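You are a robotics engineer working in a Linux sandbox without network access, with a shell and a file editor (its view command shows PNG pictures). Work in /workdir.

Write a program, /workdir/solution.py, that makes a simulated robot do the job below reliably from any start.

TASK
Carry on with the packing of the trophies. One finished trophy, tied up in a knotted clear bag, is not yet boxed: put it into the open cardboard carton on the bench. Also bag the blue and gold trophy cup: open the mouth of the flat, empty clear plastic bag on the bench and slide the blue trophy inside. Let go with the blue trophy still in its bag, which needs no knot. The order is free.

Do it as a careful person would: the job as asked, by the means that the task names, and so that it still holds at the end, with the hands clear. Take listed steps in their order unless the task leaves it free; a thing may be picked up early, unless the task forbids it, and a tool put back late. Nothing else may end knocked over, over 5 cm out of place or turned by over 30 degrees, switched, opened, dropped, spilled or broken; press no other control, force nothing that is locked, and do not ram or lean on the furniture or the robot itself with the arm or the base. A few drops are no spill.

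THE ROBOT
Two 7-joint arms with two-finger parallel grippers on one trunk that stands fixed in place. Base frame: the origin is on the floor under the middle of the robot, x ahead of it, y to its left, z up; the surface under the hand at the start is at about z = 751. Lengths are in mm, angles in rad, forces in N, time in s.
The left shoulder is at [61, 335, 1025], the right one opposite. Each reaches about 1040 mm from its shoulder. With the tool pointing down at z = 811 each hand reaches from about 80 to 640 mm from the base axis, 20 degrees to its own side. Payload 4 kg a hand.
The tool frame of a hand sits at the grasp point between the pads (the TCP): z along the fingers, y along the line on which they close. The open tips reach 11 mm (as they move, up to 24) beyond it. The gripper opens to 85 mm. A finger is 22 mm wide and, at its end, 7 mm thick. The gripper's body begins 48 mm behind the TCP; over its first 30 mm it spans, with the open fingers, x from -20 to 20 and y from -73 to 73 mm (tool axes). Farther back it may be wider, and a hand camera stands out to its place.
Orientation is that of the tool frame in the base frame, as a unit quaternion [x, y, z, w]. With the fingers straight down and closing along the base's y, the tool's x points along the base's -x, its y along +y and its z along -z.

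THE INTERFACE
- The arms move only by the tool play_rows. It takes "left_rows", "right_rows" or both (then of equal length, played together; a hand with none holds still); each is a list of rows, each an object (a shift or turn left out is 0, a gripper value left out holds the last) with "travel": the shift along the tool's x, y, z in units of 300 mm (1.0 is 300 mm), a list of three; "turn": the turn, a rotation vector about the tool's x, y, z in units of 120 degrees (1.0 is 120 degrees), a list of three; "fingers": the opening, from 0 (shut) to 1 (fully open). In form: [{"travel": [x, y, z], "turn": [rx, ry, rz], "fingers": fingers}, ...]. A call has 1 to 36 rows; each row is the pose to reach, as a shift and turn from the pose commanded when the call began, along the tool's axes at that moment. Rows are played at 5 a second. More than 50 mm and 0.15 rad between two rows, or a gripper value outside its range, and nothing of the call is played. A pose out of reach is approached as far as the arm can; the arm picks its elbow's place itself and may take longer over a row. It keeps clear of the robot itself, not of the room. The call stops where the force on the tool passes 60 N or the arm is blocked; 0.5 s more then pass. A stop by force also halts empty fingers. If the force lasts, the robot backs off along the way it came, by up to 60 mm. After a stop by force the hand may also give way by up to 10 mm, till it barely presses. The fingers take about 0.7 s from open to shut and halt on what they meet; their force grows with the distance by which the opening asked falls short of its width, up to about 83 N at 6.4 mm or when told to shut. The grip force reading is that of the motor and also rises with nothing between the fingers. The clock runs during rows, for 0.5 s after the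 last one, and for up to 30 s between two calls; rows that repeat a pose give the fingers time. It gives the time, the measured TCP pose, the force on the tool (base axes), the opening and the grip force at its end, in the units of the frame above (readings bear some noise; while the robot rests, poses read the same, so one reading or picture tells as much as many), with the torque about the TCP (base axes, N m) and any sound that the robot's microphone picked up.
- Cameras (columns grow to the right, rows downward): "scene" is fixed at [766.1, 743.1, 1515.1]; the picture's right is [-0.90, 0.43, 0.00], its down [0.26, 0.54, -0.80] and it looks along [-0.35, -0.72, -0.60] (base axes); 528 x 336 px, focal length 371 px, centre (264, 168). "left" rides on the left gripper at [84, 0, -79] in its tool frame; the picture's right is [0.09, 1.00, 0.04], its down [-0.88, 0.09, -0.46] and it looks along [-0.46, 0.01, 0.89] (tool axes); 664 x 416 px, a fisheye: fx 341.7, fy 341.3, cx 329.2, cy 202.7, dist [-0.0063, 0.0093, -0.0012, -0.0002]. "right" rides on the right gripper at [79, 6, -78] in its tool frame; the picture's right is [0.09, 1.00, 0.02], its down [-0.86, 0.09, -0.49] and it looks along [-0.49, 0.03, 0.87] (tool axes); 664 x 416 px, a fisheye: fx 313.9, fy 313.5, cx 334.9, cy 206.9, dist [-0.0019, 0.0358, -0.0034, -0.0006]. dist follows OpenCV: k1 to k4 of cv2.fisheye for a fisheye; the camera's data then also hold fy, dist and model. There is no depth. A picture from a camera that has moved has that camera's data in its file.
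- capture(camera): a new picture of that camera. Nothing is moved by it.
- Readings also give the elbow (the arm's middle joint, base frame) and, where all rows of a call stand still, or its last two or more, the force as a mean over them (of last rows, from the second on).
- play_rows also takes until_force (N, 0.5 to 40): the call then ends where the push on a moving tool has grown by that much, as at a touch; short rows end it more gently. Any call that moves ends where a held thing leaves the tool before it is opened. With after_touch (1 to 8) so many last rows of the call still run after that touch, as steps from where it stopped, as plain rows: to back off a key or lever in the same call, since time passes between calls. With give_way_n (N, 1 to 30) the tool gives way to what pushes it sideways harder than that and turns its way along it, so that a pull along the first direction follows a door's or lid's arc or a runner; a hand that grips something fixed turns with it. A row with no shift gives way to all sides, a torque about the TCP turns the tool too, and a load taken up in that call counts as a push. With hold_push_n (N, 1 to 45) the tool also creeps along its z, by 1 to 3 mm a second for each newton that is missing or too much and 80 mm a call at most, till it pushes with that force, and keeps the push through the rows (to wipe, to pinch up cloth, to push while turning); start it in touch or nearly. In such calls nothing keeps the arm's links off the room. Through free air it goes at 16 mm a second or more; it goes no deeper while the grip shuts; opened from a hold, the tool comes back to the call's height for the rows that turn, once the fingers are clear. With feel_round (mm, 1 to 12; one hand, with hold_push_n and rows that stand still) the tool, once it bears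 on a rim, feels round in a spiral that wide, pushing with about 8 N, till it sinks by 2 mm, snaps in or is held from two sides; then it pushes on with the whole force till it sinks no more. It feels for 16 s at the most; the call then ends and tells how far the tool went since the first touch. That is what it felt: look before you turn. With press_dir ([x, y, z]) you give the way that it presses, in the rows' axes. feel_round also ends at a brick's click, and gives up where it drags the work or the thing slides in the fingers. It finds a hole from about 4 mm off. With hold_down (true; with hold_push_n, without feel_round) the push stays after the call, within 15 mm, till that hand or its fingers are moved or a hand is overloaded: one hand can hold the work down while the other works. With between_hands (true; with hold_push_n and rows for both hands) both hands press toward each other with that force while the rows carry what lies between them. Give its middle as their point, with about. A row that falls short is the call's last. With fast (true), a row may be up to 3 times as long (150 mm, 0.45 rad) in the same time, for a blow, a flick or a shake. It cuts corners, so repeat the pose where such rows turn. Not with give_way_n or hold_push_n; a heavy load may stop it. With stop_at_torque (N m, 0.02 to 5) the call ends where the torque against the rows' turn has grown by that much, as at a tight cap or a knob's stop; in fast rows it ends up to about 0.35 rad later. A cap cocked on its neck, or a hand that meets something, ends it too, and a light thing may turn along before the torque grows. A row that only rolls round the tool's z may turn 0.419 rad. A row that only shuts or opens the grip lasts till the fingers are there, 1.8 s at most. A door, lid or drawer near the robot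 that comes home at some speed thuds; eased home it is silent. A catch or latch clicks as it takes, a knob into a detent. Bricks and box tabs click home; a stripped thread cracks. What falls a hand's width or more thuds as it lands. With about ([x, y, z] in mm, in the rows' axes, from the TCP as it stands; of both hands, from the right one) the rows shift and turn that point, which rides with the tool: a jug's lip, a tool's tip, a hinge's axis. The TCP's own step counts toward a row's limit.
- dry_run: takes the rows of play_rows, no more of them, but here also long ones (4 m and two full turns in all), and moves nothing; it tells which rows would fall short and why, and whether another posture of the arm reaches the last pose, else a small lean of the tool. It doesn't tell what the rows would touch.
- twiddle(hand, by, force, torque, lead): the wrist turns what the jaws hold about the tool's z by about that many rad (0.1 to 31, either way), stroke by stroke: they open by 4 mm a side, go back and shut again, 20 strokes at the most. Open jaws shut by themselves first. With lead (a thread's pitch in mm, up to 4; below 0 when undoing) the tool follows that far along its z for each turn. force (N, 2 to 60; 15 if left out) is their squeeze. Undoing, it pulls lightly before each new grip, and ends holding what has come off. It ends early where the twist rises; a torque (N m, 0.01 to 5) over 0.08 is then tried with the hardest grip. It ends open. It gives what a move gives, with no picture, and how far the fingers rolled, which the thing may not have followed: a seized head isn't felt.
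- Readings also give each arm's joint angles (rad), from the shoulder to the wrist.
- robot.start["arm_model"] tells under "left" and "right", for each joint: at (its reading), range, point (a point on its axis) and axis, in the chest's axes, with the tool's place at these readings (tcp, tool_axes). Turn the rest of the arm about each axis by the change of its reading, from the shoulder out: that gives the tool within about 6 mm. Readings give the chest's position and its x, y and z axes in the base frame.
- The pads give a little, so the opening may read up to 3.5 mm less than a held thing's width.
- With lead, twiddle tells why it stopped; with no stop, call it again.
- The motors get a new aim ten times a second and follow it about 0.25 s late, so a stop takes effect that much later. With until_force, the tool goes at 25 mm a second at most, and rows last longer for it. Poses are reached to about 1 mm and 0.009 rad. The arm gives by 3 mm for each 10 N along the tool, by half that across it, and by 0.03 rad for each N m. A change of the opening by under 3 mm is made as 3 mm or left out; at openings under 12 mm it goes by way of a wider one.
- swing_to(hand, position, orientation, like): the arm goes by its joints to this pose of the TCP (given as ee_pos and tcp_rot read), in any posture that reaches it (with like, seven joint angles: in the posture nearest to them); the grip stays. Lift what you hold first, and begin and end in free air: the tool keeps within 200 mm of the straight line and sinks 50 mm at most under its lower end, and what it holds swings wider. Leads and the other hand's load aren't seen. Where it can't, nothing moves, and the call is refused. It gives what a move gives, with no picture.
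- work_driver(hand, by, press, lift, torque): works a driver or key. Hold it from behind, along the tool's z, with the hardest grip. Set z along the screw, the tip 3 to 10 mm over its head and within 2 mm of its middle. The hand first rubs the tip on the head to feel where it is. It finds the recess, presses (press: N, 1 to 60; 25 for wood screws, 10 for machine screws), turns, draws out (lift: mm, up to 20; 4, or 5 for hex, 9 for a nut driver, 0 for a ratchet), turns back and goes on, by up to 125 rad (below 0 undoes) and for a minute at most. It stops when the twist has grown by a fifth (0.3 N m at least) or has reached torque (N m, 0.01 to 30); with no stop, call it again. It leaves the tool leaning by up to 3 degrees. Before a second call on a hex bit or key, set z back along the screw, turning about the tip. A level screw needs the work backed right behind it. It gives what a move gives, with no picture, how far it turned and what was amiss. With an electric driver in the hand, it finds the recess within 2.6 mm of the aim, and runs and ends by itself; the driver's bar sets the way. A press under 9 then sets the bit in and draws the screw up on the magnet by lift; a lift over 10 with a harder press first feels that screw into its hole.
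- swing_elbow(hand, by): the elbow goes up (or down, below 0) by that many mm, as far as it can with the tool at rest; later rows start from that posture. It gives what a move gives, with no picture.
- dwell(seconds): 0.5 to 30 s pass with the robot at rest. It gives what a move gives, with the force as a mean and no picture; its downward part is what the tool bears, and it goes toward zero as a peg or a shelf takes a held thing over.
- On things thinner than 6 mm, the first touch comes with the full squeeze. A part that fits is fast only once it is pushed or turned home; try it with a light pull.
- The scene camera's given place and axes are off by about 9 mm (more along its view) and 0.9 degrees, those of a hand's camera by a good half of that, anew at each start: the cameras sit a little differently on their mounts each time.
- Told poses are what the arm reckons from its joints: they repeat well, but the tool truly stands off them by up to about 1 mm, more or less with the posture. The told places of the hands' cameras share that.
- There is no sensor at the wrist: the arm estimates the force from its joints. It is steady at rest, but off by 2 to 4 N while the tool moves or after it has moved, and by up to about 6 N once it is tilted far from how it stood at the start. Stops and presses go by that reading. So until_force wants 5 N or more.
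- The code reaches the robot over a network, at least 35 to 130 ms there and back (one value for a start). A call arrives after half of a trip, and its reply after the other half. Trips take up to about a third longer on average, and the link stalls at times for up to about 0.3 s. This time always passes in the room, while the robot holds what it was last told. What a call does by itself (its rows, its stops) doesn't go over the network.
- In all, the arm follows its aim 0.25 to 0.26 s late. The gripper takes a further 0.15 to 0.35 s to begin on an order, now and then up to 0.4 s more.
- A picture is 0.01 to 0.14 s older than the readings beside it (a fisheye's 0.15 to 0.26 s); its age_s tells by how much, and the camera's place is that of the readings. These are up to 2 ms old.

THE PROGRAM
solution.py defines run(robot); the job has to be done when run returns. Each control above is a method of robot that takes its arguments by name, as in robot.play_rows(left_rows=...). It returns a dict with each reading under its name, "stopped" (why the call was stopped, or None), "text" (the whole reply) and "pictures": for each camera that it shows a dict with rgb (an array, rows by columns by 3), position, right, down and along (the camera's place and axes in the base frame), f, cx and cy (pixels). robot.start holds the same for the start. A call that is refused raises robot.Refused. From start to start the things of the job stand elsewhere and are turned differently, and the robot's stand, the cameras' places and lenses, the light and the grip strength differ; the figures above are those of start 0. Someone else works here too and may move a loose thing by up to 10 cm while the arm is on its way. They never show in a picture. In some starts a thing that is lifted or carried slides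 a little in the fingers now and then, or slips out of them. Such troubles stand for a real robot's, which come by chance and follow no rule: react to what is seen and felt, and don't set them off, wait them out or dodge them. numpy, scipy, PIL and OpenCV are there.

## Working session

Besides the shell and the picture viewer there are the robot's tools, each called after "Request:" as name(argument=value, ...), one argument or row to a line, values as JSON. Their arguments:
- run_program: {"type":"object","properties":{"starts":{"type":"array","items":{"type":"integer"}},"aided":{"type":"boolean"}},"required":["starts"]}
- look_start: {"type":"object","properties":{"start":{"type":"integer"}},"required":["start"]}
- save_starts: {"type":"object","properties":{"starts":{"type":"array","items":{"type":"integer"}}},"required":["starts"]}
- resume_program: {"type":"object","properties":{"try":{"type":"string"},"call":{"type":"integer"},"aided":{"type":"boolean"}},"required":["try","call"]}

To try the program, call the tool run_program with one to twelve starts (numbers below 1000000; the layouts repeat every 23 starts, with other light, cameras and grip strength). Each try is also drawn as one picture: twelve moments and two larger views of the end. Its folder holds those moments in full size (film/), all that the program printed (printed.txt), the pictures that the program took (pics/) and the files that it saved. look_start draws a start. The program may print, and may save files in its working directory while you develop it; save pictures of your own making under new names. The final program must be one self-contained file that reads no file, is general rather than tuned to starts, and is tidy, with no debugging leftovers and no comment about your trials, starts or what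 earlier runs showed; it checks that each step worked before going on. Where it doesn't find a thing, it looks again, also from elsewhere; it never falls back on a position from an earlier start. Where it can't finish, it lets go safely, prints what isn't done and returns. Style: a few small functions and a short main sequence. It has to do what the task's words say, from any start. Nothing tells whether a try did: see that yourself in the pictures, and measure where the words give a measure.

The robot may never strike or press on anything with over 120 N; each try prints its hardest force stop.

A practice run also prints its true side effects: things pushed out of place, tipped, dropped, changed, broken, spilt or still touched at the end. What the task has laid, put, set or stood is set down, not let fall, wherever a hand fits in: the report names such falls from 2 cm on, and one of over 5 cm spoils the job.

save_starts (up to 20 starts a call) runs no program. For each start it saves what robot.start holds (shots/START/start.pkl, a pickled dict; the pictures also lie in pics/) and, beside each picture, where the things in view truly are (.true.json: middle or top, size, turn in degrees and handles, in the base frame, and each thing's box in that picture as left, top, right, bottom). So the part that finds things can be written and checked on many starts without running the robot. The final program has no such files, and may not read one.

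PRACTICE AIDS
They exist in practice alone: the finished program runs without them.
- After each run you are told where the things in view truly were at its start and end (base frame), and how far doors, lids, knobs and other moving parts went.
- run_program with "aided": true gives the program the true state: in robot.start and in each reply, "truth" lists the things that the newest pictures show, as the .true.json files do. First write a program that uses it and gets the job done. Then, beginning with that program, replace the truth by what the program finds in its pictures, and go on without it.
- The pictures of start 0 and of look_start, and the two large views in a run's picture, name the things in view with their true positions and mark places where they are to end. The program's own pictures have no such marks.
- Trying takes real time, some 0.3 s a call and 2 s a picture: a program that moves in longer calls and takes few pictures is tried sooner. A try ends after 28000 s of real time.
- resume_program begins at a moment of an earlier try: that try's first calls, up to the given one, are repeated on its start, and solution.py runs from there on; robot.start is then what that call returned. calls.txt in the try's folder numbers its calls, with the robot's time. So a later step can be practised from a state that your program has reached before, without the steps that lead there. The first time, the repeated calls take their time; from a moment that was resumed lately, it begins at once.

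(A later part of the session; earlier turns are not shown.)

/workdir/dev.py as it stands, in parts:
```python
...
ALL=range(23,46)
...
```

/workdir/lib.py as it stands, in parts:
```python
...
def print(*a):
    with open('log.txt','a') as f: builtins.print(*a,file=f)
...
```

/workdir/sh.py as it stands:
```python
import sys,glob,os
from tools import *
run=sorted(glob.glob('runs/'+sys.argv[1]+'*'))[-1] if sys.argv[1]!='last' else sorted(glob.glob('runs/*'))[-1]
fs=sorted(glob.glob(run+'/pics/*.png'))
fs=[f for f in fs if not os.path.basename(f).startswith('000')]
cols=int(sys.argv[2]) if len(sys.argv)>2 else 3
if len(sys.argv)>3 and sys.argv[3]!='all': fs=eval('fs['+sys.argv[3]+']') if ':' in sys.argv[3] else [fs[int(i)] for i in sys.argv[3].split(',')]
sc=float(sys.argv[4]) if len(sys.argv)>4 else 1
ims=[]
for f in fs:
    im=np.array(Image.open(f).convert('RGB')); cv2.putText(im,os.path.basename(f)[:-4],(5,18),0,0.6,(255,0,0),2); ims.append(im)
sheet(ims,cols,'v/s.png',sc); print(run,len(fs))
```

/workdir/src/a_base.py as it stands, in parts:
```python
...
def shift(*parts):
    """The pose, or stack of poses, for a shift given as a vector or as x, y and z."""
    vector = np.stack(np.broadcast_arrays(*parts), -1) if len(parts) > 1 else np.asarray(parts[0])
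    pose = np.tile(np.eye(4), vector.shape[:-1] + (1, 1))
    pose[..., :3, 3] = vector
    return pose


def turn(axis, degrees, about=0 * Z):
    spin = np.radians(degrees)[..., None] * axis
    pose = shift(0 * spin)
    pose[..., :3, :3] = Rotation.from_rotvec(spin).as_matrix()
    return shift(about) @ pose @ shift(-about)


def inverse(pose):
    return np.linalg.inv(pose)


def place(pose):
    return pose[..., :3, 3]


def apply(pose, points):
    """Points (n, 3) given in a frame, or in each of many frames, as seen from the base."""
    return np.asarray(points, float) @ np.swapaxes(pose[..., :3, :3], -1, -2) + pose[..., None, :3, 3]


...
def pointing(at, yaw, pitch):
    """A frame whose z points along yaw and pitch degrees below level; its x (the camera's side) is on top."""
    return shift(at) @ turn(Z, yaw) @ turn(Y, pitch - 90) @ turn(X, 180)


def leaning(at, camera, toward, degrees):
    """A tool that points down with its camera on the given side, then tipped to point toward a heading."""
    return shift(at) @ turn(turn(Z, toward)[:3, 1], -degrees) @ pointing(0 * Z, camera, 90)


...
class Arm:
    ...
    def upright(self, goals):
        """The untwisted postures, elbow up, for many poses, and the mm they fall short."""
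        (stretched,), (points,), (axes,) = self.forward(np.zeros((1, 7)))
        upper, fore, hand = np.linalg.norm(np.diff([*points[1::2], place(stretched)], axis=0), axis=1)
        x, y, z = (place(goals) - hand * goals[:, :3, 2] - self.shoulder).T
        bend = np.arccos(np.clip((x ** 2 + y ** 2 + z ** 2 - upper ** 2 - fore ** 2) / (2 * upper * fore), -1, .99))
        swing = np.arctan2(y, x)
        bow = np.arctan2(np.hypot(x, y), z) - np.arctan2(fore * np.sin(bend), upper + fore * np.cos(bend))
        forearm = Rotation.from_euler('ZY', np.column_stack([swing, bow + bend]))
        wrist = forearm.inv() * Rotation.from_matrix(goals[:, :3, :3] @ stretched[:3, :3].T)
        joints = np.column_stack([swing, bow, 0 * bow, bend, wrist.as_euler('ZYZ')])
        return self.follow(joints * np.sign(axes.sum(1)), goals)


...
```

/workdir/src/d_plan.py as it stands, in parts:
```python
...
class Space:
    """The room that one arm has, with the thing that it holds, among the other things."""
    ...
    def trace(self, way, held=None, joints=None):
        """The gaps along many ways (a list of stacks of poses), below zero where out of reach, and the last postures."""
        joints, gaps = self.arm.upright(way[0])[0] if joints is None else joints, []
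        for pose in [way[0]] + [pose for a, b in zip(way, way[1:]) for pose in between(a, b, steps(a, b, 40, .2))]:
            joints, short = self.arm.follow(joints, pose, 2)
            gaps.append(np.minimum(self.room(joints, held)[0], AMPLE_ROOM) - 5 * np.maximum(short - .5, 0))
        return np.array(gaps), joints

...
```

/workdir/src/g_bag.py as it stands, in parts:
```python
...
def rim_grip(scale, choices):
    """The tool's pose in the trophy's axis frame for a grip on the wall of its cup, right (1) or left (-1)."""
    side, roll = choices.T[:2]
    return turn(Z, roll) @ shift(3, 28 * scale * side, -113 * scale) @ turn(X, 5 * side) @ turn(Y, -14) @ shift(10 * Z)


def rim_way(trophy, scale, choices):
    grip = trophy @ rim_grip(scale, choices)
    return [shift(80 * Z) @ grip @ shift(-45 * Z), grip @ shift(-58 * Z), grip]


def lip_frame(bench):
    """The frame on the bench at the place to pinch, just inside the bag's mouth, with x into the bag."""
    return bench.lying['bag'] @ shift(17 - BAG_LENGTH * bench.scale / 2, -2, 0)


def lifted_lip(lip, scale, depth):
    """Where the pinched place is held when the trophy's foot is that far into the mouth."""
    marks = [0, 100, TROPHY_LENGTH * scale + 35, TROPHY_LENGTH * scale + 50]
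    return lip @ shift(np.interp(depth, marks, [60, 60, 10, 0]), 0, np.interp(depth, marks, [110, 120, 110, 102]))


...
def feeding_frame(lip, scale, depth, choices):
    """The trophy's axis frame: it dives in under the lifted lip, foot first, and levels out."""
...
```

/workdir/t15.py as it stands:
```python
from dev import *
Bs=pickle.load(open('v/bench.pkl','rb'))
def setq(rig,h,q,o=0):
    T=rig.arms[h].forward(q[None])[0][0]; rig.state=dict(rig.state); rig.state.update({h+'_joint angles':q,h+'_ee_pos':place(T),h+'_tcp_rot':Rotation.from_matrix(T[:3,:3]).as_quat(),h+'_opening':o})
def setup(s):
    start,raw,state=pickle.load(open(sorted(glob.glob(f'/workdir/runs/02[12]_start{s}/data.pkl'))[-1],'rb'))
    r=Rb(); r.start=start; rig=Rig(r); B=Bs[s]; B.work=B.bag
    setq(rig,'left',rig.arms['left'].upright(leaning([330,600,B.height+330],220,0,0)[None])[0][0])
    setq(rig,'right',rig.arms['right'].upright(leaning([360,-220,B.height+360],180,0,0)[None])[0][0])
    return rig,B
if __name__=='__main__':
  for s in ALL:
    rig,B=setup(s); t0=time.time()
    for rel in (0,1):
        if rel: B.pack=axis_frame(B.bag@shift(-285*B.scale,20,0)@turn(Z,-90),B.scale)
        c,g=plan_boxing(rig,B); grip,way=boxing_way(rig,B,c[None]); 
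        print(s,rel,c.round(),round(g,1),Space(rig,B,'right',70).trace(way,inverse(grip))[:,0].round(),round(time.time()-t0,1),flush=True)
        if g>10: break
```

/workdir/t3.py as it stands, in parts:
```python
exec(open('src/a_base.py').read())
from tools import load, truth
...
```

```bash
cd /workdir && python - <<'EOF'
import re
s=open('src/a_base.py').read()
s=s.replace('''        """The untwisted postures, elbow up, for many poses, and the mm they fall short."""''','''        """The postures with the elbow up, and the wrist bent back for a level tool, and the mm they fall short."""''')
s=s.replace('''        wrist = forearm.inv() * Rotation.from_matrix(goals[:, :3, :3] @ stretched[:3, :3].T)
        joints = np.column_stack([swing, bow, 0 * bow, bend, wrist.as_euler('ZYZ')])
''','''        wrist = (forearm.inv() * Rotation.from_matrix(goals[:, :3, :3] @ stretched[:3, :3].T)).as_euler('ZYZ')
        wrist = np.where(goals[:, 2, 2:3] > -.5, wrist * [1, -1, 1] - np.sign(wrist) * [np.pi, 0, np.pi], wrist)
        joints = np.column_stack([swing, bow, 0 * bow, bend, wrist])
''')
open('src/a_base.py','w').write(s)
EOF
cat > t19.py <<'EOF'
from t15 import *
import dev
for s in ALL:
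    rig,B=setup(s); B.lying=dict(bag=B.bag,trophy=B.trophy); k=B.scale; lip=lip_frame(B); arm=rig.arms['right']
    sp=Space(rig,B,'right',24,'trophy')
    c=np.array([[1,0,0,0,0.],[-1,0,0,0,0]]); gr=rim_grip(k,c)
    sh=np.array([*arm.shoulder[:2],B.height]); ex=max(0,lip[0,3]-540)
    vias=[pointing(sh+[345+ex,345,105],88,6),pointing(sh+[380+ex,570,130],62,14)]
    wait=lip@pointing([-140,0,60],0,55)@shift(-113*k*Z)
    W=rim_way(B.trophy,k,c)+[f@gr for f in [shift(-15,30,70)@B.trophy]+vias+[wait]+[feeding_frame(lip,k,d,c) for d in (-40,0,60,130,227*k+50)]]
    q=None; out=[]
    for i in range(len(W)-1):
        g,q=sp.trace(W[i:i+2],inverse(gr) if 3<=i<=6 else None,q); out.append(g.min(0))
        if s in (23,28,35,37): print('    ',q[0],(place(W[i+1])-310*W[i+1][:,:3,2])[0].round())
    print(s,np.array(out).T.round()[0],np.array(out).T.round()[1])
EOF
python t19.py
```

```text
     [-0.64  1.17  0.01  1.45  2.44 -1.62 -0.35] [ 494. -659.  915.]
     [-0.59  1.18 -0.02  1.58  2.39 -1.49 -0.3 ] [ 484. -605.  896.]
     [-0.56  1.   -0.04  1.74  2.37 -1.48 -0.33] [ 469. -575.  966.]
     [-0.31  0.93 -0.23  2.06  1.9  -1.09 -0.24] [ 441. -384.  975.]
     [ 0.41  0.7  -0.4   2.25  0.38 -0.77  0.15] [ 309. -118. 1053.]
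     [ 1.41  0.19  0.09  1.92 -2.73 -0.93  1.54] [ 140.   12. 1278.]
     [ 1.57  0.29  0.19  2.05 -2.19 -0.88  1.06] [ 112.   14. 1212.]
     [ 1.65  0.47  0.27  2.16 -1.89 -0.8   0.67] [ 104.   15. 1128.]
     [ 1.66  0.75  0.38  2.21 -1.53 -0.78  0.21] [ 123.   13. 1032.]
     [ 1.58  0.99  0.43  2.16 -1.29 -0.84 -0.09] [164.  10. 955.]
     [ 1.38  1.16  0.48  2.02 -1.06 -0.85 -0.23] [255.   2. 901.]
23 [ -14.   21.  -15.  -32.  -32. -134.   30.   30.  -20.  -20.   -0.] [  30.   30.   30.   30. -263.   25.   30.   30.   30.   30.   30.]
24 [30. 30. 30. 28. 28. 29. 30. 30. 30. 30. 30.] [  30.   30.   30.   30.   30. -192.   30.   22.  -11.  -25.  -25.]
25 [ 30.  30.  30.  -8.  -8.   7.  30.  30.  30.  18. -49.] [  30.   30.   30.   30.  -43. -172.   30.   30.    3.  -12.  -12.]
26 [ 30.  30.  30.  28.  28. -52.  30.   8. -43. -54. -54.] [  30.   30.   30.   30.  -48. -129.   30.   30.   12.    6.   10.]
27 [30. 30. 30. 30. 30. 22. 30. 30. 30. 30. 30.] [ 30.  30.  30.  30.  30. -19.  -3. -32. -32. -17.   5.]
     [-1.06  0.91  0.01  1.83  2.48 -1.54 -0.26] [ 281. -728.  992.]
     [-1.    0.93 -0.02  1.96  2.41 -1.39 -0.2 ] [ 292. -675.  972.]
     [-0.99  0.73 -0.03  2.08  2.4  -1.45 -0.26] [ 277. -645. 1042.]
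     [-0.4   0.75 -0.33  2.04  2.   -1.13 -0.46] [ 445. -395. 1049.]
     [ 0.33  0.48 -0.45  2.23  0.54 -0.57 -0.09] [ 308. -130. 1129.]
     [ 2.38  0.8   2.07  1.78 -0.63  1.39 -0.39] [ 144.  -11. 1369.]
     [ 2.39  1.01  2.08  1.96 -0.67  1.01 -0.31] [ 110.   -7. 1297.]
     [ 2.38  1.14  1.95  2.13 -0.82  0.76 -0.28] [ 100.   -6. 1210.]
     [ 2.29  1.24  1.68  2.26 -1.1   0.38 -0.19] [ 118.   -8. 1111.]
     [ 2.    1.06  1.11  2.27 -1.22 -0.27 -0.17] [ 159.  -13. 1028.]
     [ 1.55  1.12  0.86  2.13 -0.85 -0.57 -0.46] [271. -27. 970.]
28 [  30.   30.   30.  -30.  -30. -346.  -35.  -44.  -44.  -89.  -68.] [  30.   30.   30.  -41. -266.  -10.   30.   30.   30.   30.   30.]
29 [ 30.  30.  30.  30.  30. -39. -13. -41. -48. -54. -48.] [  30.   30.   30.   30.  -52. -118.   30.   27.   -2.   -2.    3.]
30 [ -29.   -6.  -13.  -47.  -42. -346.    7.    2.    2.  -46. -302.] [  30.   30.   30.  -16. -113.  -53.   25.   18.   18.   21.   21.]
31 [ 30.  30.  30.  30.  30.  17.  30.  30.  30.  30. -50.] [  30.   30.   30.   30.  -10. -147.   30.   30.   10.   -9.   -9.]
32 [ -39.  -36.  -35.  -40.    4. -139.   30.   30.  -34.  -34.  -15.] [  28.   30.   30.   30. -243.   24.   30.   30.   30.   30.   30.]
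33 [30. 30. 30. 30. 30. 30. 30. 30. 30. 30. 30.] [  30.   30.   30.   30.   30. -220.   29.    9.  -31.  -45.  -44.]
34 [  30.   30.   30.   30.   30. -209.  -44.  -44.  -44.  -46.  -46.] [  30.   30.   30.   30. -229.  -17.   30.   30.   17.   16.   22.]
     [-0.62  1.12  0.01  1.75  2.3  -1.4  -0.21] [ 434. -603.  904.]
     [-0.56  1.16 -0.04  1.84  2.21 -1.28 -0.16] [ 431. -548.  884.]
     [-0.53  0.97 -0.06  1.99  2.18 -1.28 -0.2 ] [ 416. -518.  954.]
     [-0.29  0.96 -0.22  2.03  1.89 -1.09 -0.23] [ 447. -381.  963.]
     [ 0.41  0.74 -0.39  2.23  0.39 -0.78  0.16] [ 316. -116. 1042.]
     [ 1.39  0.24  0.04  1.91 -2.72 -0.84  1.66] [ 136.   25. 1263.]
     [ 1.6   0.33  0.22  2.04 -2.12 -0.75  1.11] [ 109.   22. 1198.]
     [ 1.7   0.52  0.34  2.15 -1.74 -0.67  0.63] [ 102.   22. 1114.]
     [ 1.71  0.8   0.43  2.17 -1.33 -0.71  0.12] [ 121.   23. 1020.]
     [ 1.61  1.03  0.45  2.1  -1.13 -0.82 -0.13] [162.  27. 945.]
     [ 1.43  1.19  0.48  1.93 -0.97 -0.83 -0.21] [248.  35. 892.]
35 [  30.   30.   30.   30.   30. -198.   30.   30.  -38.  -38.  -10.] [  30.   30.   30.   30. -178.   27.   30.   30.   30.   30.   30.]
36 [  30.   30.   30.  -17.  -17. -106.   30.   30.    5.    5.   30.] [  30.   30.   30.   30. -253.   29.   30.   30.   30.   30.   30.]
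     [-0.85  0.85  0.01  1.82  2.44 -1.58 -0.32] [ 360. -676. 1022.]
     [-0.79  0.86 -0.02  1.95  2.36 -1.44 -0.27] [ 362. -622. 1002.]
     [-0.77  0.66 -0.04  2.05  2.34 -1.49 -0.35] [ 347. -592. 1072.]
     [-0.34  0.67 -0.24  2.02  2.   -1.23 -0.53] [ 450. -399. 1078.]
     [ 0.35  0.39 -0.4   2.19  0.71 -0.51 -0.31] [ 312. -133. 1158.]
     [ 2.04  0.1   0.72  1.62  0.27  1.27 -1.32] [ 116.   19. 1404.]
     [ 2.14  0.14  0.73  1.83  0.72  1.08 -1.65] [  80.   17. 1330.]
     [ 2.15  0.28  0.76  2.01  0.92  0.87 -1.94] [  70.   17. 1242.]
     [ 2.13  0.56  0.89  2.15  1.25  0.61 -2.37] [  87.   18. 1142.]
     [ 2.04  0.9   1.    2.19  1.73  0.41 -2.97] [ 129.   19. 1057.]
     [ 1.45  0.92  0.53  2.03  2.1   0.75 -2.97] [247.  23. 997.]
37 [  30.   30.   30.   30.   30.  -75.   30.   18.   -3.  -73. -331.] [  30.   30.   30.   30. -152.  -53.   30.   23.   13.   -1.   -1.]
38 [  30.   30.   30.   30.   30. -274.   30.   30.   15. -416. -400.] [  30.   30.   30.   30. -153.  -42.   30.   30.   30.   30.   30.]
39 [  30.   30.   30.    7.    7. -207.   25.   -2.  -40.  -54.  -54.] [  30.   30.   30.   30. -153.  -25.   30.   30.   30.   30.   30.]
40 [  30.   30.   30.   30.   30. -109.   30.   30.   30.   30.   30.] [  30.   30.   30.   30. -154.   30.   30.   30.   30.   30.   30.]
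41 [-23. -21. -25. -44. -45. -85.  30.  30.  30.  30.  27.] [  23.   21.   14.  -13. -193.   29.   30.   30.   30.   30.   30.]
42 [ -15.  -18.   -3.  -26.  -26. -226.  -15.  -34.  -44.  -44.  -48.] [  30.   30.   30.   30. -165.  -56.   22.    9.   -7.  -19.  -19.]
43 [  30.   30.   30.   30.   30. -366.   30.   19.  -55.  -68.  -62.] [  30.   30.   30.   30. -179.   22.   30.   30.   30.   30.   30.]
44 [-85.  20.  20.  30.  30.  30.  30.  30.  30.  30.  30.] [  30.   30.   30.   30.  -84. -174.   30.   30.   10.  -18.  -18.]
45 [  30.   30.   30.    4.    4. -110.   30.   30.   11.   11.   30.] [  30.   30.   30.  -15. -196.   29.   30.   30.   30.   30.   30.]
```

```bash
cd /workdir && cat > t19.py <<'EOF'
from t15 import *
import dev
R=float(sys.argv[1])
for s in ALL:
    rig,B=setup(s); B.lying=dict(bag=B.bag,trophy=B.trophy); k=B.scale; lip=lip_frame(B); arm=rig.arms['right']
    sp=Space(rig,B,'right',24,'trophy')
    c=np.array([[1,0,0,0,0.],[-1,0,0,0,0]]); gr=rim_grip(k,c)
    sh=np.array([*arm.shoulder[:2],B.height]); ex=max(0,lip[0,3]-560)
    vias=[shift(sh+Z*up)@turn(Z,sw)@pointing((R+ex)*X,yaw-sw,p)@shift(310*Z) for sw,yaw,p,up in ((-8,90,20,205),(38,70,20,205),(80,20,26,260))]
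    wait=lip@pointing([-110,0,35],0,47)@shift(-113*k*Z)
    W=rim_way(B.trophy,k,c)+[shift(-15,30,70)@B.trophy@gr]+[v+0*gr for v in vias]+[f@gr for f in [wait]+[feeding_frame(lip,k,d,c) for d in (-40,0,60,130,227*k+50)]]
    q=None; out=[]
    for i in range(len(W)-1):
        g,q=sp.trace(W[i:i+2],inverse(gr) if 3<=i<=7 else None,q); out.append(g.min(0))
        if s in (28,37): print('    ',q[0],q[1],(place(W[i+1])-310*W[i+1][:,:3,2])[0].round(),apply(W[i+1]@inverse(gr),[113*k*Z])[0,0].round())
    print(s,np.array(out).T.round()[0],np.array(out).T.round()[1])
EOF
python t19.py 330
```

```text
23 [-14.  21. -15. -15.  15.  30.  30.  30.  30.  30.  30.  30.] [30. 30. 30. 16. 15. 30. 30. 30. 30. 30. 30. 30.]
24 [30. 30. 30. 30. 30. 30. 27. 30. 30. 30. 30. 30.] [30. 30. 30. 30. 30. 30. 25. 30. 30. 30. 30. 30.]
25 [30. 30. 30. 30. 30. 30. 28. 30. 30. 30. 30. 30.] [30. 30. 30. 30. 30. 30. 25. 30. 30. 30. 30. 30.]
26 [30. 30. 30. 30. 30. 30. 28. 30. 30. 30. 30. 30.] [30. 30. 30. 30. 30. 30. 25. 30. 30. 30. 30. 30.]
27 [30. 30. 30. 30. 30. 30. 29. 30. 30. 30. 30. 30.] [30. 30. 30. 30. 30. 30. 25. 30. 30. 30. 30. 30.]
     [-1.06  0.91  0.01  1.83  2.48 -1.54 -0.26] [-1.28  0.86  0.01  2.09  2.51 -1.38 -0.1 ] [ 281. -728.  992.] [ 378. -207.  861.]
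     [-1.    0.93 -0.02  1.96  2.41 -1.39 -0.2 ] [-1.22  0.9  -0.04  2.22  2.4  -1.22 -0.03] [ 292. -675.  972.] [ 389. -153.  841.]
     [-0.99  0.73 -0.03  2.08  2.4  -1.45 -0.26] [-1.23  0.67 -0.04  2.34  2.43 -1.3  -0.1 ] [ 277. -645. 1042.] [ 374. -123.  911.]
     [-0.42  0.77 -0.36  2.25  1.85 -1.01 -0.23] [-0.48  0.79 -0.44  2.25  1.87 -0.96 -0.25] [ 385. -381. 1030.] [376. 149. 899.]
     [ 0.28  0.81 -0.52  2.25  0.46 -0.91  0.28] [ 0.24  0.82 -0.57  2.25  0.44 -0.89  0.32] [ 318. -132. 1030.] [491. 369. 899.]
     [ 1.02  0.63 -0.52  2.24 -1.22 -1.26  0.46] [ 0.98  0.65 -0.57  2.24 -1.22 -1.29  0.47] [ 115.  -10. 1085.] [595. 174. 899.]
     [ 0.76  0.17 -0.76  1.9  -2.45 -1.15  1.26] [ 0.92  0.46 -0.75  1.57 -2.36 -1.49  1.15] [ 109.   -7. 1305.] [425.  11. 860.]
     [ 0.8   0.17 -0.71  1.92 -2.2  -1.22  1.17] [ 0.97  0.45 -0.67  1.59 -2.16 -1.55  1.13] [ 110.   -7. 1297.] [523.  -2. 941.]
     [ 0.92  0.33 -0.66  2.09 -1.92 -1.24  0.81] [ 1.04  0.55 -0.6   1.74 -1.99 -1.49  0.89] [ 100.   -6. 1210.] [559.  -6. 914.]
     [ 1.    0.56 -0.53  2.21 -1.6  -1.32  0.45] [ 1.08  0.7  -0.48  1.85 -1.77 -1.47  0.64] [ 118.   -8. 1111.] [621. -14. 899.]
     [ 0.98  0.78 -0.38  2.24 -1.34 -1.41  0.22] [ 1.07  0.87 -0.36  1.87 -1.58 -1.45  0.47] [ 159.  -13. 1028.] [684. -22. 878.]
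     [ 0.79  0.94 -0.23  2.11 -1.01 -1.33  0.19] [ 0.92  1.   -0.24  1.76 -1.35 -1.33  0.46] [271. -27. 970.] [803. -36. 847.]
28 [30. 30. 30. 27. 27. 30. 30. 30. 30. 30. 30. 30.] [30. 30. 30. 27. 27. 30. 30. 30. 30. 30. 30. 30.]
29 [30. 30. 30. 30. 30. 30. 29. 30. 30. 30. 30. 30.] [30. 30. 30. 30. 30. 30. 25. 30. 30. 30. 30. 30.]
30 [-29.  -6. -13. -46.   2.  30.   5.   5.   3.   3.  25.  30.] [ 30.  30.  30. -29.   1.  30.  25.  30.  25.  25.  30.  30.]
31 [30. 30. 30. 30. 30. 30. 28. 30. 30. 30. 30. 30.] [30. 30. 30. 30. 30. 30. 26. 30. 30. 30. 30. 30.]
32 [-39. -36. -35. -34.  30.  30.  30.  30.  30.  30.  30.  30.] [28. 30. 30. 29. 30. 30. 30. 30. 30. 30. 30. 30.]
33 [30. 30. 30. 30. 30. 30. 27. 30. 30. 30. 30. 30.] [30. 30. 30. 30. 30. 30. 24. 30. 30. 30. 30. 30.]
34 [30. 30. 30. 30. 30. 30. 30. 30. 30. 30. 30. 30.] [30. 30. 30. 30. 30. 30. 30. 30. 30. 30. 30. 30.]
35 [30. 30. 30. 30. 30. 30. 30. 30. 30. 30. 30. 30.] [30. 30. 30. 30. 30. 30. 30. 30. 30. 30. 30. 30.]
36 [30. 30. 30. 30. 30. 30. 30. 30. 30. 30. 30. 30.] [30. 30. 30. 30. 30. 30. 30. 30. 30. 30. 30. 30.]
     [-0.85  0.85  0.01  1.82  2.44 -1.58 -0.32] [-1.07  0.77  0.01  2.11  2.46 -1.42 -0.15] [ 360. -676. 1022.] [ 375. -140.  890.]
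     [-0.79  0.86 -0.02  1.95  2.36 -1.44 -0.27] [-1.    0.81 -0.04  2.23  2.35 -1.27 -0.08] [ 362. -622. 1002.] [378. -85. 870.]
     [-0.77  0.66 -0.04  2.05  2.34 -1.49 -0.35] [-1.    0.58 -0.05  2.33  2.36 -1.36 -0.19] [ 347. -592. 1072.] [363. -55. 940.]
     [-0.35  0.66 -0.27  2.23  1.86 -1.12 -0.32] [-0.41  0.68 -0.35  2.23  1.87 -1.07 -0.34] [ 390. -381. 1059.] [380. 156. 927.]
     [ 0.33  0.69 -0.43  2.24  0.53 -0.86  0.11] [ 0.29  0.71 -0.49  2.24  0.51 -0.84  0.16] [ 323. -132. 1059.] [498. 376. 927.]
     [ 1.15  0.5  -0.3   2.22 -1.28 -1.08  0.52] [ 1.11  0.51 -0.36  2.22 -1.28 -1.11  0.53] [ 120.  -10. 1114.] [605. 177. 927.]
     [ 1.08  0.15 -0.49  1.77 -2.52 -1.19  1.43] [ 1.2   0.43 -0.52  1.42 -2.44 -1.51  1.34] [  80.   17. 1339.] [394.  85. 889.]
     [ 1.12  0.16 -0.46  1.8  -2.26 -1.22  1.34] [ 1.24  0.43 -0.45  1.45 -2.22 -1.53  1.3 ] [  80.   17. 1330.] [493.  88. 970.]
     [ 1.19  0.27 -0.43  1.98 -1.99 -1.16  1.  ] [ 1.29  0.5  -0.39  1.62 -2.06 -1.43  1.07] [  70.   17. 1242.] [529.  89. 943.]
     [ 1.24  0.47 -0.32  2.12 -1.65 -1.18  0.62] [ 1.33  0.64 -0.29  1.75 -1.84 -1.37  0.8 ] [  87.   18. 1142.] [591.  91. 928.]
     [ 1.22  0.68 -0.21  2.16 -1.36 -1.23  0.34] [ 1.31  0.8  -0.19  1.78 -1.65 -1.32  0.61] [ 129.   19. 1057.] [655.  94. 906.]
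     [ 1.02  0.86 -0.08  2.02 -1.04 -1.15  0.27] [ 1.14  0.96 -0.08  1.66 -1.43 -1.18  0.57] [247.  23. 997.] [781.  98. 874.]
37 [30. 30. 30. 30. 30. 30. 29. 29. 26. 26. 30. 30.] [30. 30. 30. 30. 30. 30. 30. 30. 30. 30. 30. 30.]
38 [30. 30. 30. 30. 30. 30. 30. 30. 30. 30. 30. 30.] [30. 30. 30. 30. 30. 30. 30. 30. 30. 30. 30. 30.]
39 [30. 30. 30. 30. 30. 30. 30. 30. 30. 30. 30. 30.] [30. 30. 30. 30. 30. 30. 27. 30. 30. 30. 30. 30.]
40 [30. 30. 30. 30. 30. 30. 30. 30. 30. 30. 30. 30.] [30. 30. 30. 30. 30. 30. 30. 30. 30. 30. 30. 30.]
41 [-23. -21. -25. -45. -43.  30.  30.  30.  30.  30.  30.  27.] [ 23.  21.  14. -43. -43.  30.  30.  30.  30.  30.  30.  30.]
42 [-15. -18.  -3.  -3.  30.  30.  15.  14.  10.  10.  30.  30.] [30. 30. 30. 30. 30. 30. 29. 30. 30. 30. 30. 30.]
43 [30. 30. 30. 30. 30. 30. 30. 30. 30. 30. 30. 30.] [30. 30. 30. 30. 30. 30. 30. 30. 30. 30. 30. 30.]
44 [-85.  20.  20.  30.  30.  30.  28.  30.  30.  30.  30.  30.] [30. 30. 30. 30. 30. 30. 24. 30. 30. 30. 30. 30.]
45 [30. 30. 30. 30. 30. 30. 30. 30. 30. 30. 30. 30.] [30. 30. 30. 30. 30. 30. 30. 30. 30. 30. 30. 30.]
```

```bash
cd /workdir && ls runs/016_start14/pics runs/017_start14/pics runs/016_start20/pics | grep png | tr '\n' ' '; cat e9.py; python sh.py 016_start20 3 all 0.7
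```

```text
000_left.png 000_right.png 000_scene.png 019_left.png 022_left.png 023_right.png 026_left.png 027_right.png 030_left.png 031_right.png 033_left.png 034_right.png 037_left.png 038_right.png 040_left.png 041_right.png 043_left.png 044_right.png 047_left.png 048_right.png 050_left.png 051_right.png 000_left.png 000_right.png 000_scene.png 019_left.png 023_left.png 024_right.png 026_left.png 027_right.png 030_left.png 031_right.png 033_left.png 034_right.png 036_left.png 037_right.png 040_left.png 041_right.png 052_right.png 054_right.png 055_scene.png 058_right.png 059_left.png 061_right.png 062_left.png 063_scene.png 066_right.png 067_scene.png 069_left.png def run(robot):
    g = Rig(robot); g.truth = T = robot.start['truth']
    zt = thing(T,'packing carton')['foot_top_z'][0]
    m,a,b = bagframe(T,zt)
    c,yaw,k = trophy_truth(robot.start['pictures']['right'],T); L=227*k
    F=aim(yaw,5); u = F[:,2]; rim = c-u*L/2; side=np.cross(UP,u)
    R = aim(yaw+6,20); p = rim - side*30*k + R[:,2]*10+UP*7
    relR=F.T@R; relp=F.T@(p-rim)
    swing(g,'right',[330,-200,zt+350],aim(20,90))
    g.move(left=(m+[20,0,100], DOWN), right=([380,-340,zt+250],aim(90,60)))
    g.move(right=(p-R[:,2]*80+[0,0,30],R,24))
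    g.move(right=(p-R[:,2]*55,R,24))
    g.move(right=(p,R),step=10)
    r=g.grip('right',0,hold=2); say(r['right_opening'],r['right_finger_force'])
    g.move(right=(p+[0,0,120],R),step=25)
    ya=np.degrees(np.arctan2(a[1],a[0]))
    def hand(M,s,pitch,f=None):
        F=aim(ya,pitch); return (M+F[:,2]*(s-L)+F@relp, F@relR, f)
    g.move(right=hand(m+[-50,-60,120],-40,55),step=30,turn=0.1)
    q,a,b,RL=pinch(g,zt,k,((42,4,14),)*3)
    say(repr(dict(zt=zt,k=k,q=q.tolist(),a=a.tolist(),ya=ya,relp=relp.tolist(),relq=Rot.from_matrix(relR).as_quat().tolist())))
    def lip(h,fwd,lean):
        RR=rot(b,lean)@RL; return (q+a*fwd+UP*h-RR[:,2]*24, RR, None)
    def state(s):
        pitch=np.interp(s,[-40,0,60,130,L+35],[33,25,15,8,5]); h=np.interp(s,[0,100,L+35],[110,120,110]); fwd=np.interp(s,[0,100,L+35],[60,60,10])
        off=np.interp(s,[0,60,150],[30,30,47*k]); F=aim(ya,pitch)
        M=q+a*fwd+UP*h-F[:,0]*off-F[:,2]*22
        return lip(h,fwd,np.interp(s,[0,L],[10,22])), hand(M,s,pitch)
    g.move(left=state(-40)[0],step=15)
    g.move(right=state(-40)[1],step=20)
    g.look('left'); g.look('right'); say(g.n,tro(g))
    S=[-40,0,40,80,120,160,200,L,L+35]
    for s0,s1 in zip(S,S[1:]):
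        P=[state(s) for s in np.linspace(s0,s1,6)[1:]]
        r=g.play({'left':[x[0] for x in P],'right':[x[1] for x in P]})
        g.look('left'); g.look('right')
        say(round(s1),r['left_opening'],r['left_ft_force'],r['right_opening'],r['right_ft_force'],r['stopped'],round(time.time()-g.t0))
        if r['left_ft_force'][0]>10: break
runs/016_start20 13
```

View /workdir/v/s.png

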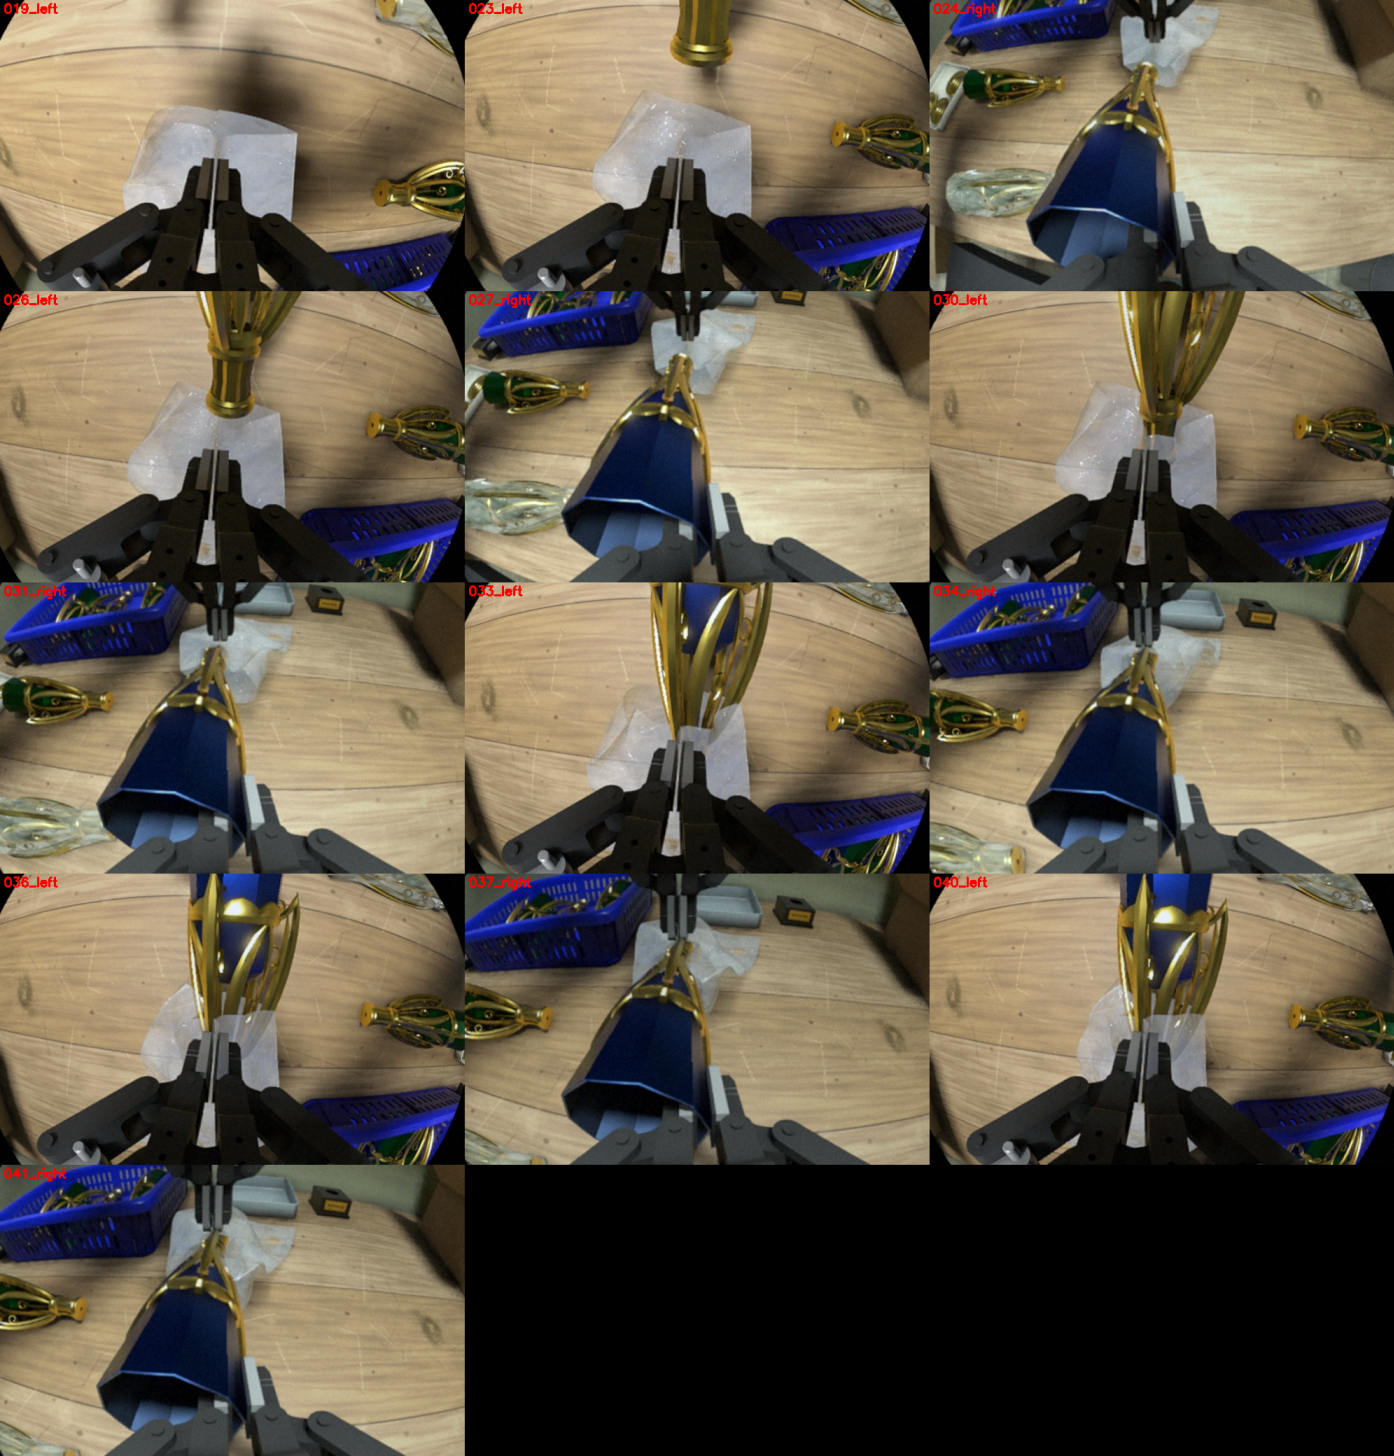

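```bash
cd /workdir && cat runs/016_start20/printed.txt | cut -c1-200; cat runs/016_start14/printed.txt | cut -c1-200; cat runs/019_start*/printed.txt | cut -c1-200; python sh.py 016_start14 4 all 0.55; cp v/s.png v/s1.png; python sh.py 017_start14 4 all 0.55
```

```text
7.2 94.4
pinch 42 4 1.01 [0.9, 1.5, 3.7] 1.7 9.8 70
{'zt': 755.0, 'k': 1.0088105726872247, 'q': [492.41273312058706, 93.06072326673252, 755.0], 'a': [0.9937666514705034, 0.11148023333803724, 0.0], 'ya': np.float64(6.40065156818942), 'relp': [4.38068588
18 {'name': 'trophy cup', 'centre': [391.0, 83.0, 944.0], 'size': [85.0, 89.0, 229.0], 'yaw': -19.0, 'tilt': 56, 'foot_top_z': [836.0, 1052.0]}
0 1.7 [0.7, -0.6, 0.2] 7.2 [-1.7, -1.5, 1.1] None 136
40 1.7 [1.1, 0.1, 0.1] 7.2 [-0.7, -1.3, 1.8] None 167
80 1.7 [0.2, 0.5, -0.6] 7.2 [-2.5, -0.5, 1.4] None 184
120 1.7 [3.7, 0.3, 2.1] 7.2 [-3.5, -0.7, -0.7] None 198
160 1.7 [5.5, 0.2, 2.1] 7.2 [-6.4, -2.6, -0.3] None 207
Traceback (most recent call last):
  File "solution.py", line 180, in run
    r=g.play({'left':[x[0] for x in P],'right':[x[1] for x in P]})
  File "solution.py", line 50, in play
    s.last = s.robot.play_rows(**args, **opt); s.n += 1
             ~~~~~~~~~~~~~~~~~^^^^^^^^^^^^^^^
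Refused: row 1 steps farther than a row can; nothing moved
7.2 24.8
pinch 42 4 1.12 [-1.3, -0.3, 3.8] 1.5 6.1 66
{'zt': 855.0, 'k': 1.118942731277533, 'q': [503.98531062853226, 82.64116037265478, 855.0], 'a': [0.9989507591808753, 0.04579716947534099, 0.0], 'ya': np.float64(2.6249026404811415), 'relp': [4.3806858
18 {'name': 'trophy cup', 'centre': [395.0, 80.0, 1047.0], 'size': [94.0, 99.0, 254.0], 'yaw': -17.0, 'tilt': 55, 'foot_top_z': [929.0, 1166.0]}
0 1.5 [-0.2, -0.5, 0.5] 7.2 [1.0, 1.6, -1.1] None 117
40 1.5 [-0.5, 1.3, 1.9] 7.2 [0.2, 0.1, -1.4] None 147
80 1.5 [0.1, 0.3, 0.1] 7.2 [0.3, 1.9, -3.3] None 181
120 1.5 [1.1, 0.9, -0.2] 7.2 [-0.8, 2.4, -4.2] None 200
160 1.5 [0.1, -0.1, 1.0] 7.2 [1.0, 1.0, -1.3] None 217
200 1.5 [6.4, 1.9, 1.0] 7.2 [-5.9, 1.6, -1.6] None 233
254 1.5 [3.5, 2.7, -0.7] 8.7 [-6.5, -0.2, -3.4] None 253
289 1.5 [-0.3, 1.3, 0.2] 7.2 [0.6, 2.8, -2.4] None 269
2
right_finger_force: 0.0
right_joint angles: [-0.356, -0.143, -0.707, 1.602, -0.093, 1.646, 2.789]
right_elbow: [-2.1, -314.0, 1441.0]
right hand out of reach, approached as far as the arm can: row 1
chest position: [0.0, -0.0, 1024.9]
chest axes: [[1.0, 0.0, 0.0], [0.0, 1.0, 0.0], [0.0, 0.0, 1.0]]
{'stopped': None, 'text': 'right hand would fall short: row 3 (row 3: joint 4 at its end (1 is at the shoulder); short by 341.0 mm and 0.0 rad; no clear posture reaches the last pose from here)', 'rig
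 85.1
right_finger_force: 0.0
right_joint angles: [1.681, -0.201, 0.888, 1.372, 0.166, 1.894, 2.393]
right_elbow: [76.1, -407.0, 1438.1]
right hand out of reach, approached as far as the arm can: row 1
chest position: [0.1, 0.0, 1024.7]
chest axes: [[1.0, 0.0, 0.0], [0.0, 1.0, 0.0], [0.0, 0.0, 1.0]]
{'stopped': None, 'text': 'right hand would fall short: row 3 (row 3: joint 4 at its end (1 is at the shoulder); short by 384.0 mm and 0.0 rad; no clear posture reaches the last pose from here)', 'rig
runs/016_start14 19
runs/017_start14 11
```

View /workdir/v/s1.png

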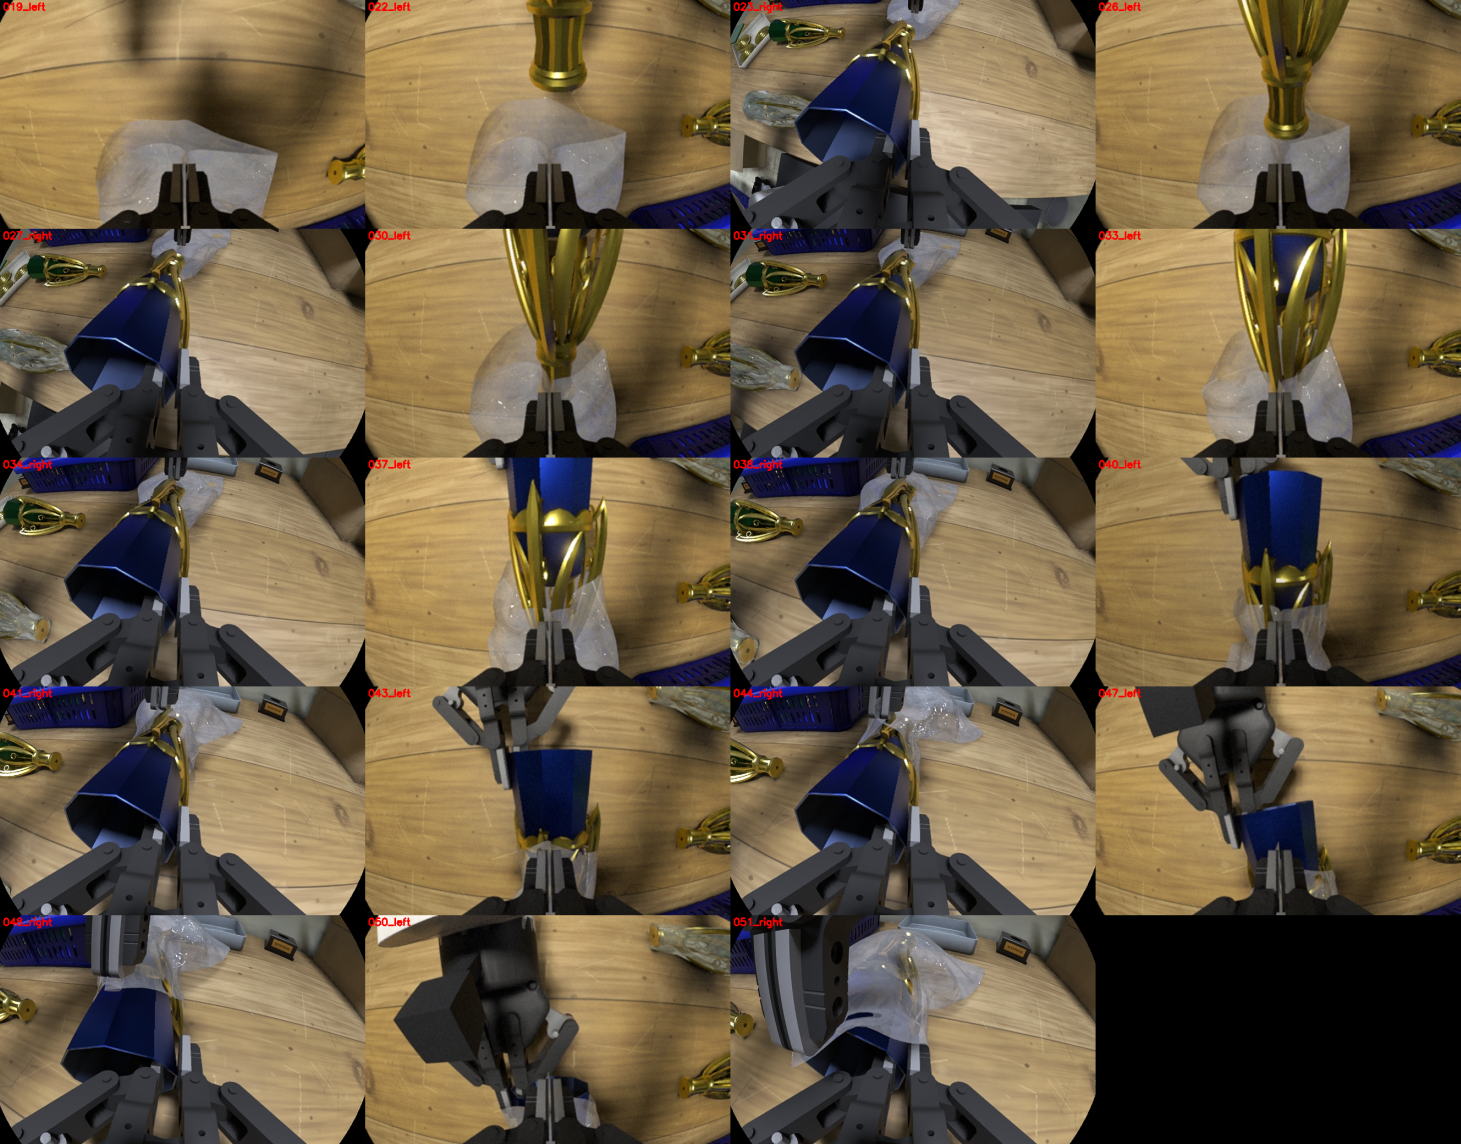

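View /workdir/v/s.png

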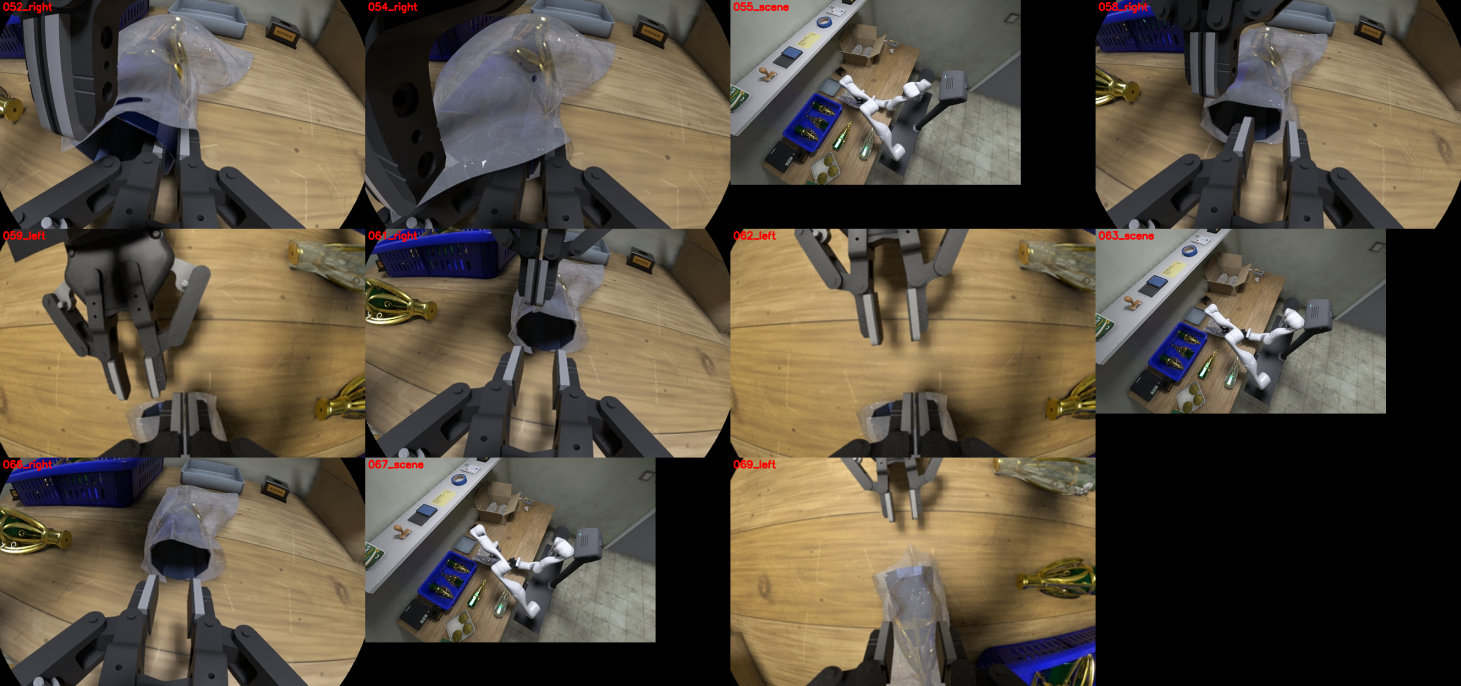

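```bash
cd /workdir && cat > t20.py <<'EOF'
from t15 import *
for s in ALL:
    rig,B=setup(s); B.lying=dict(bag=B.bag,trophy=B.trophy); k=B.scale; lip=lip_frame(B); arm=rig.arms['left']
    out=[]
    for yaw in (180,190):
        P=np.array([lip@leaning(24*Z,yaw,0,0)]+[lifted_lip(lip,k,d)@leaning(0*Z,yaw,180,l)@shift(-24*Z) for d,l in((0,10),(300,22))])
        q,sh=arm.upright(P); out+= [*q[:,6],sh.max()]
    print(s,np.array(out))
EOF
python t20.py | awk 'NR%2==1'; grep -n "def pinch" -A22 lib.py e8.py e7.py | head -60
```

```text
23 [2.65 2.75 2.76 0.   2.48 2.57 2.58 0.  ]
25 [2.67 2.74 2.73 0.   2.5  2.57 2.55 0.  ]
27 [  2.96   2.96   2.93 263.91   2.79   2.79   2.76 263.92]
29 [2.74 2.81 2.8  0.   2.56 2.63 2.62 0.  ]
31 [ 2.64  2.71  2.68 24.55  2.46  2.53  2.51 24.53]
33 [ 2.73  2.79  2.77 33.3   2.55  2.61  2.59 33.41]
35 [2.59 2.72 2.75 0.   2.42 2.55 2.58 0.  ]
37 [2.61 2.71 2.71 0.   2.44 2.54 2.54 0.  ]
39 [ 2.66  2.71  2.68 55.61  2.48  2.54  2.51 55.49]
41 [2.58 2.67 2.66 0.   2.4  2.49 2.49 0.  ]
43 [2.57 2.7  2.73 0.   2.39 2.53 2.55 0.  ]
45 [2.68 2.76 2.77 0.   2.5  2.59 2.59 0.  ]
lib.py:132:def pinch(g,zt,k,tries=((36,4,14),(36,4,14),(44,4,14))):
lib.py-133-    for op, f, d in tries:
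lib.py-134-        m,a,b = bagframe(g.truth,zt); R=frame(-UP,-a)
lib.py-135-        q = m+a*d
lib.py-136-        g.move(left=(q+[0,0,50], R, op*k),hold=2)
lib.py-137-        g.move(left=(q+[0,0,28], R))
lib.py-138-        r0=g.move(left=(None,None), hold=4, hold_push_n=f)
lib.py-139-        r=g.grip('left',0,hold=1, hold_push_n=f)
lib.py-140-        say('pinch',op,f,round(k,2),r['left_ft_force'],r['left_opening'],r['left_finger_force'],round(time.time()-g.t0))
lib.py-141-        r=g.move(left=(q+[0,0,80], R), step=15)
lib.py-142-        g.look('left')
lib.py-143-        if r['left_opening']>0.7: break
lib.py-144-    return q,a,b,R
lib.py-145-def tro(g): return thing(g.truth,'trophy cup',lambda t:np.hypot(t['centre'][0]-450,t['centre'][1]+50))
```

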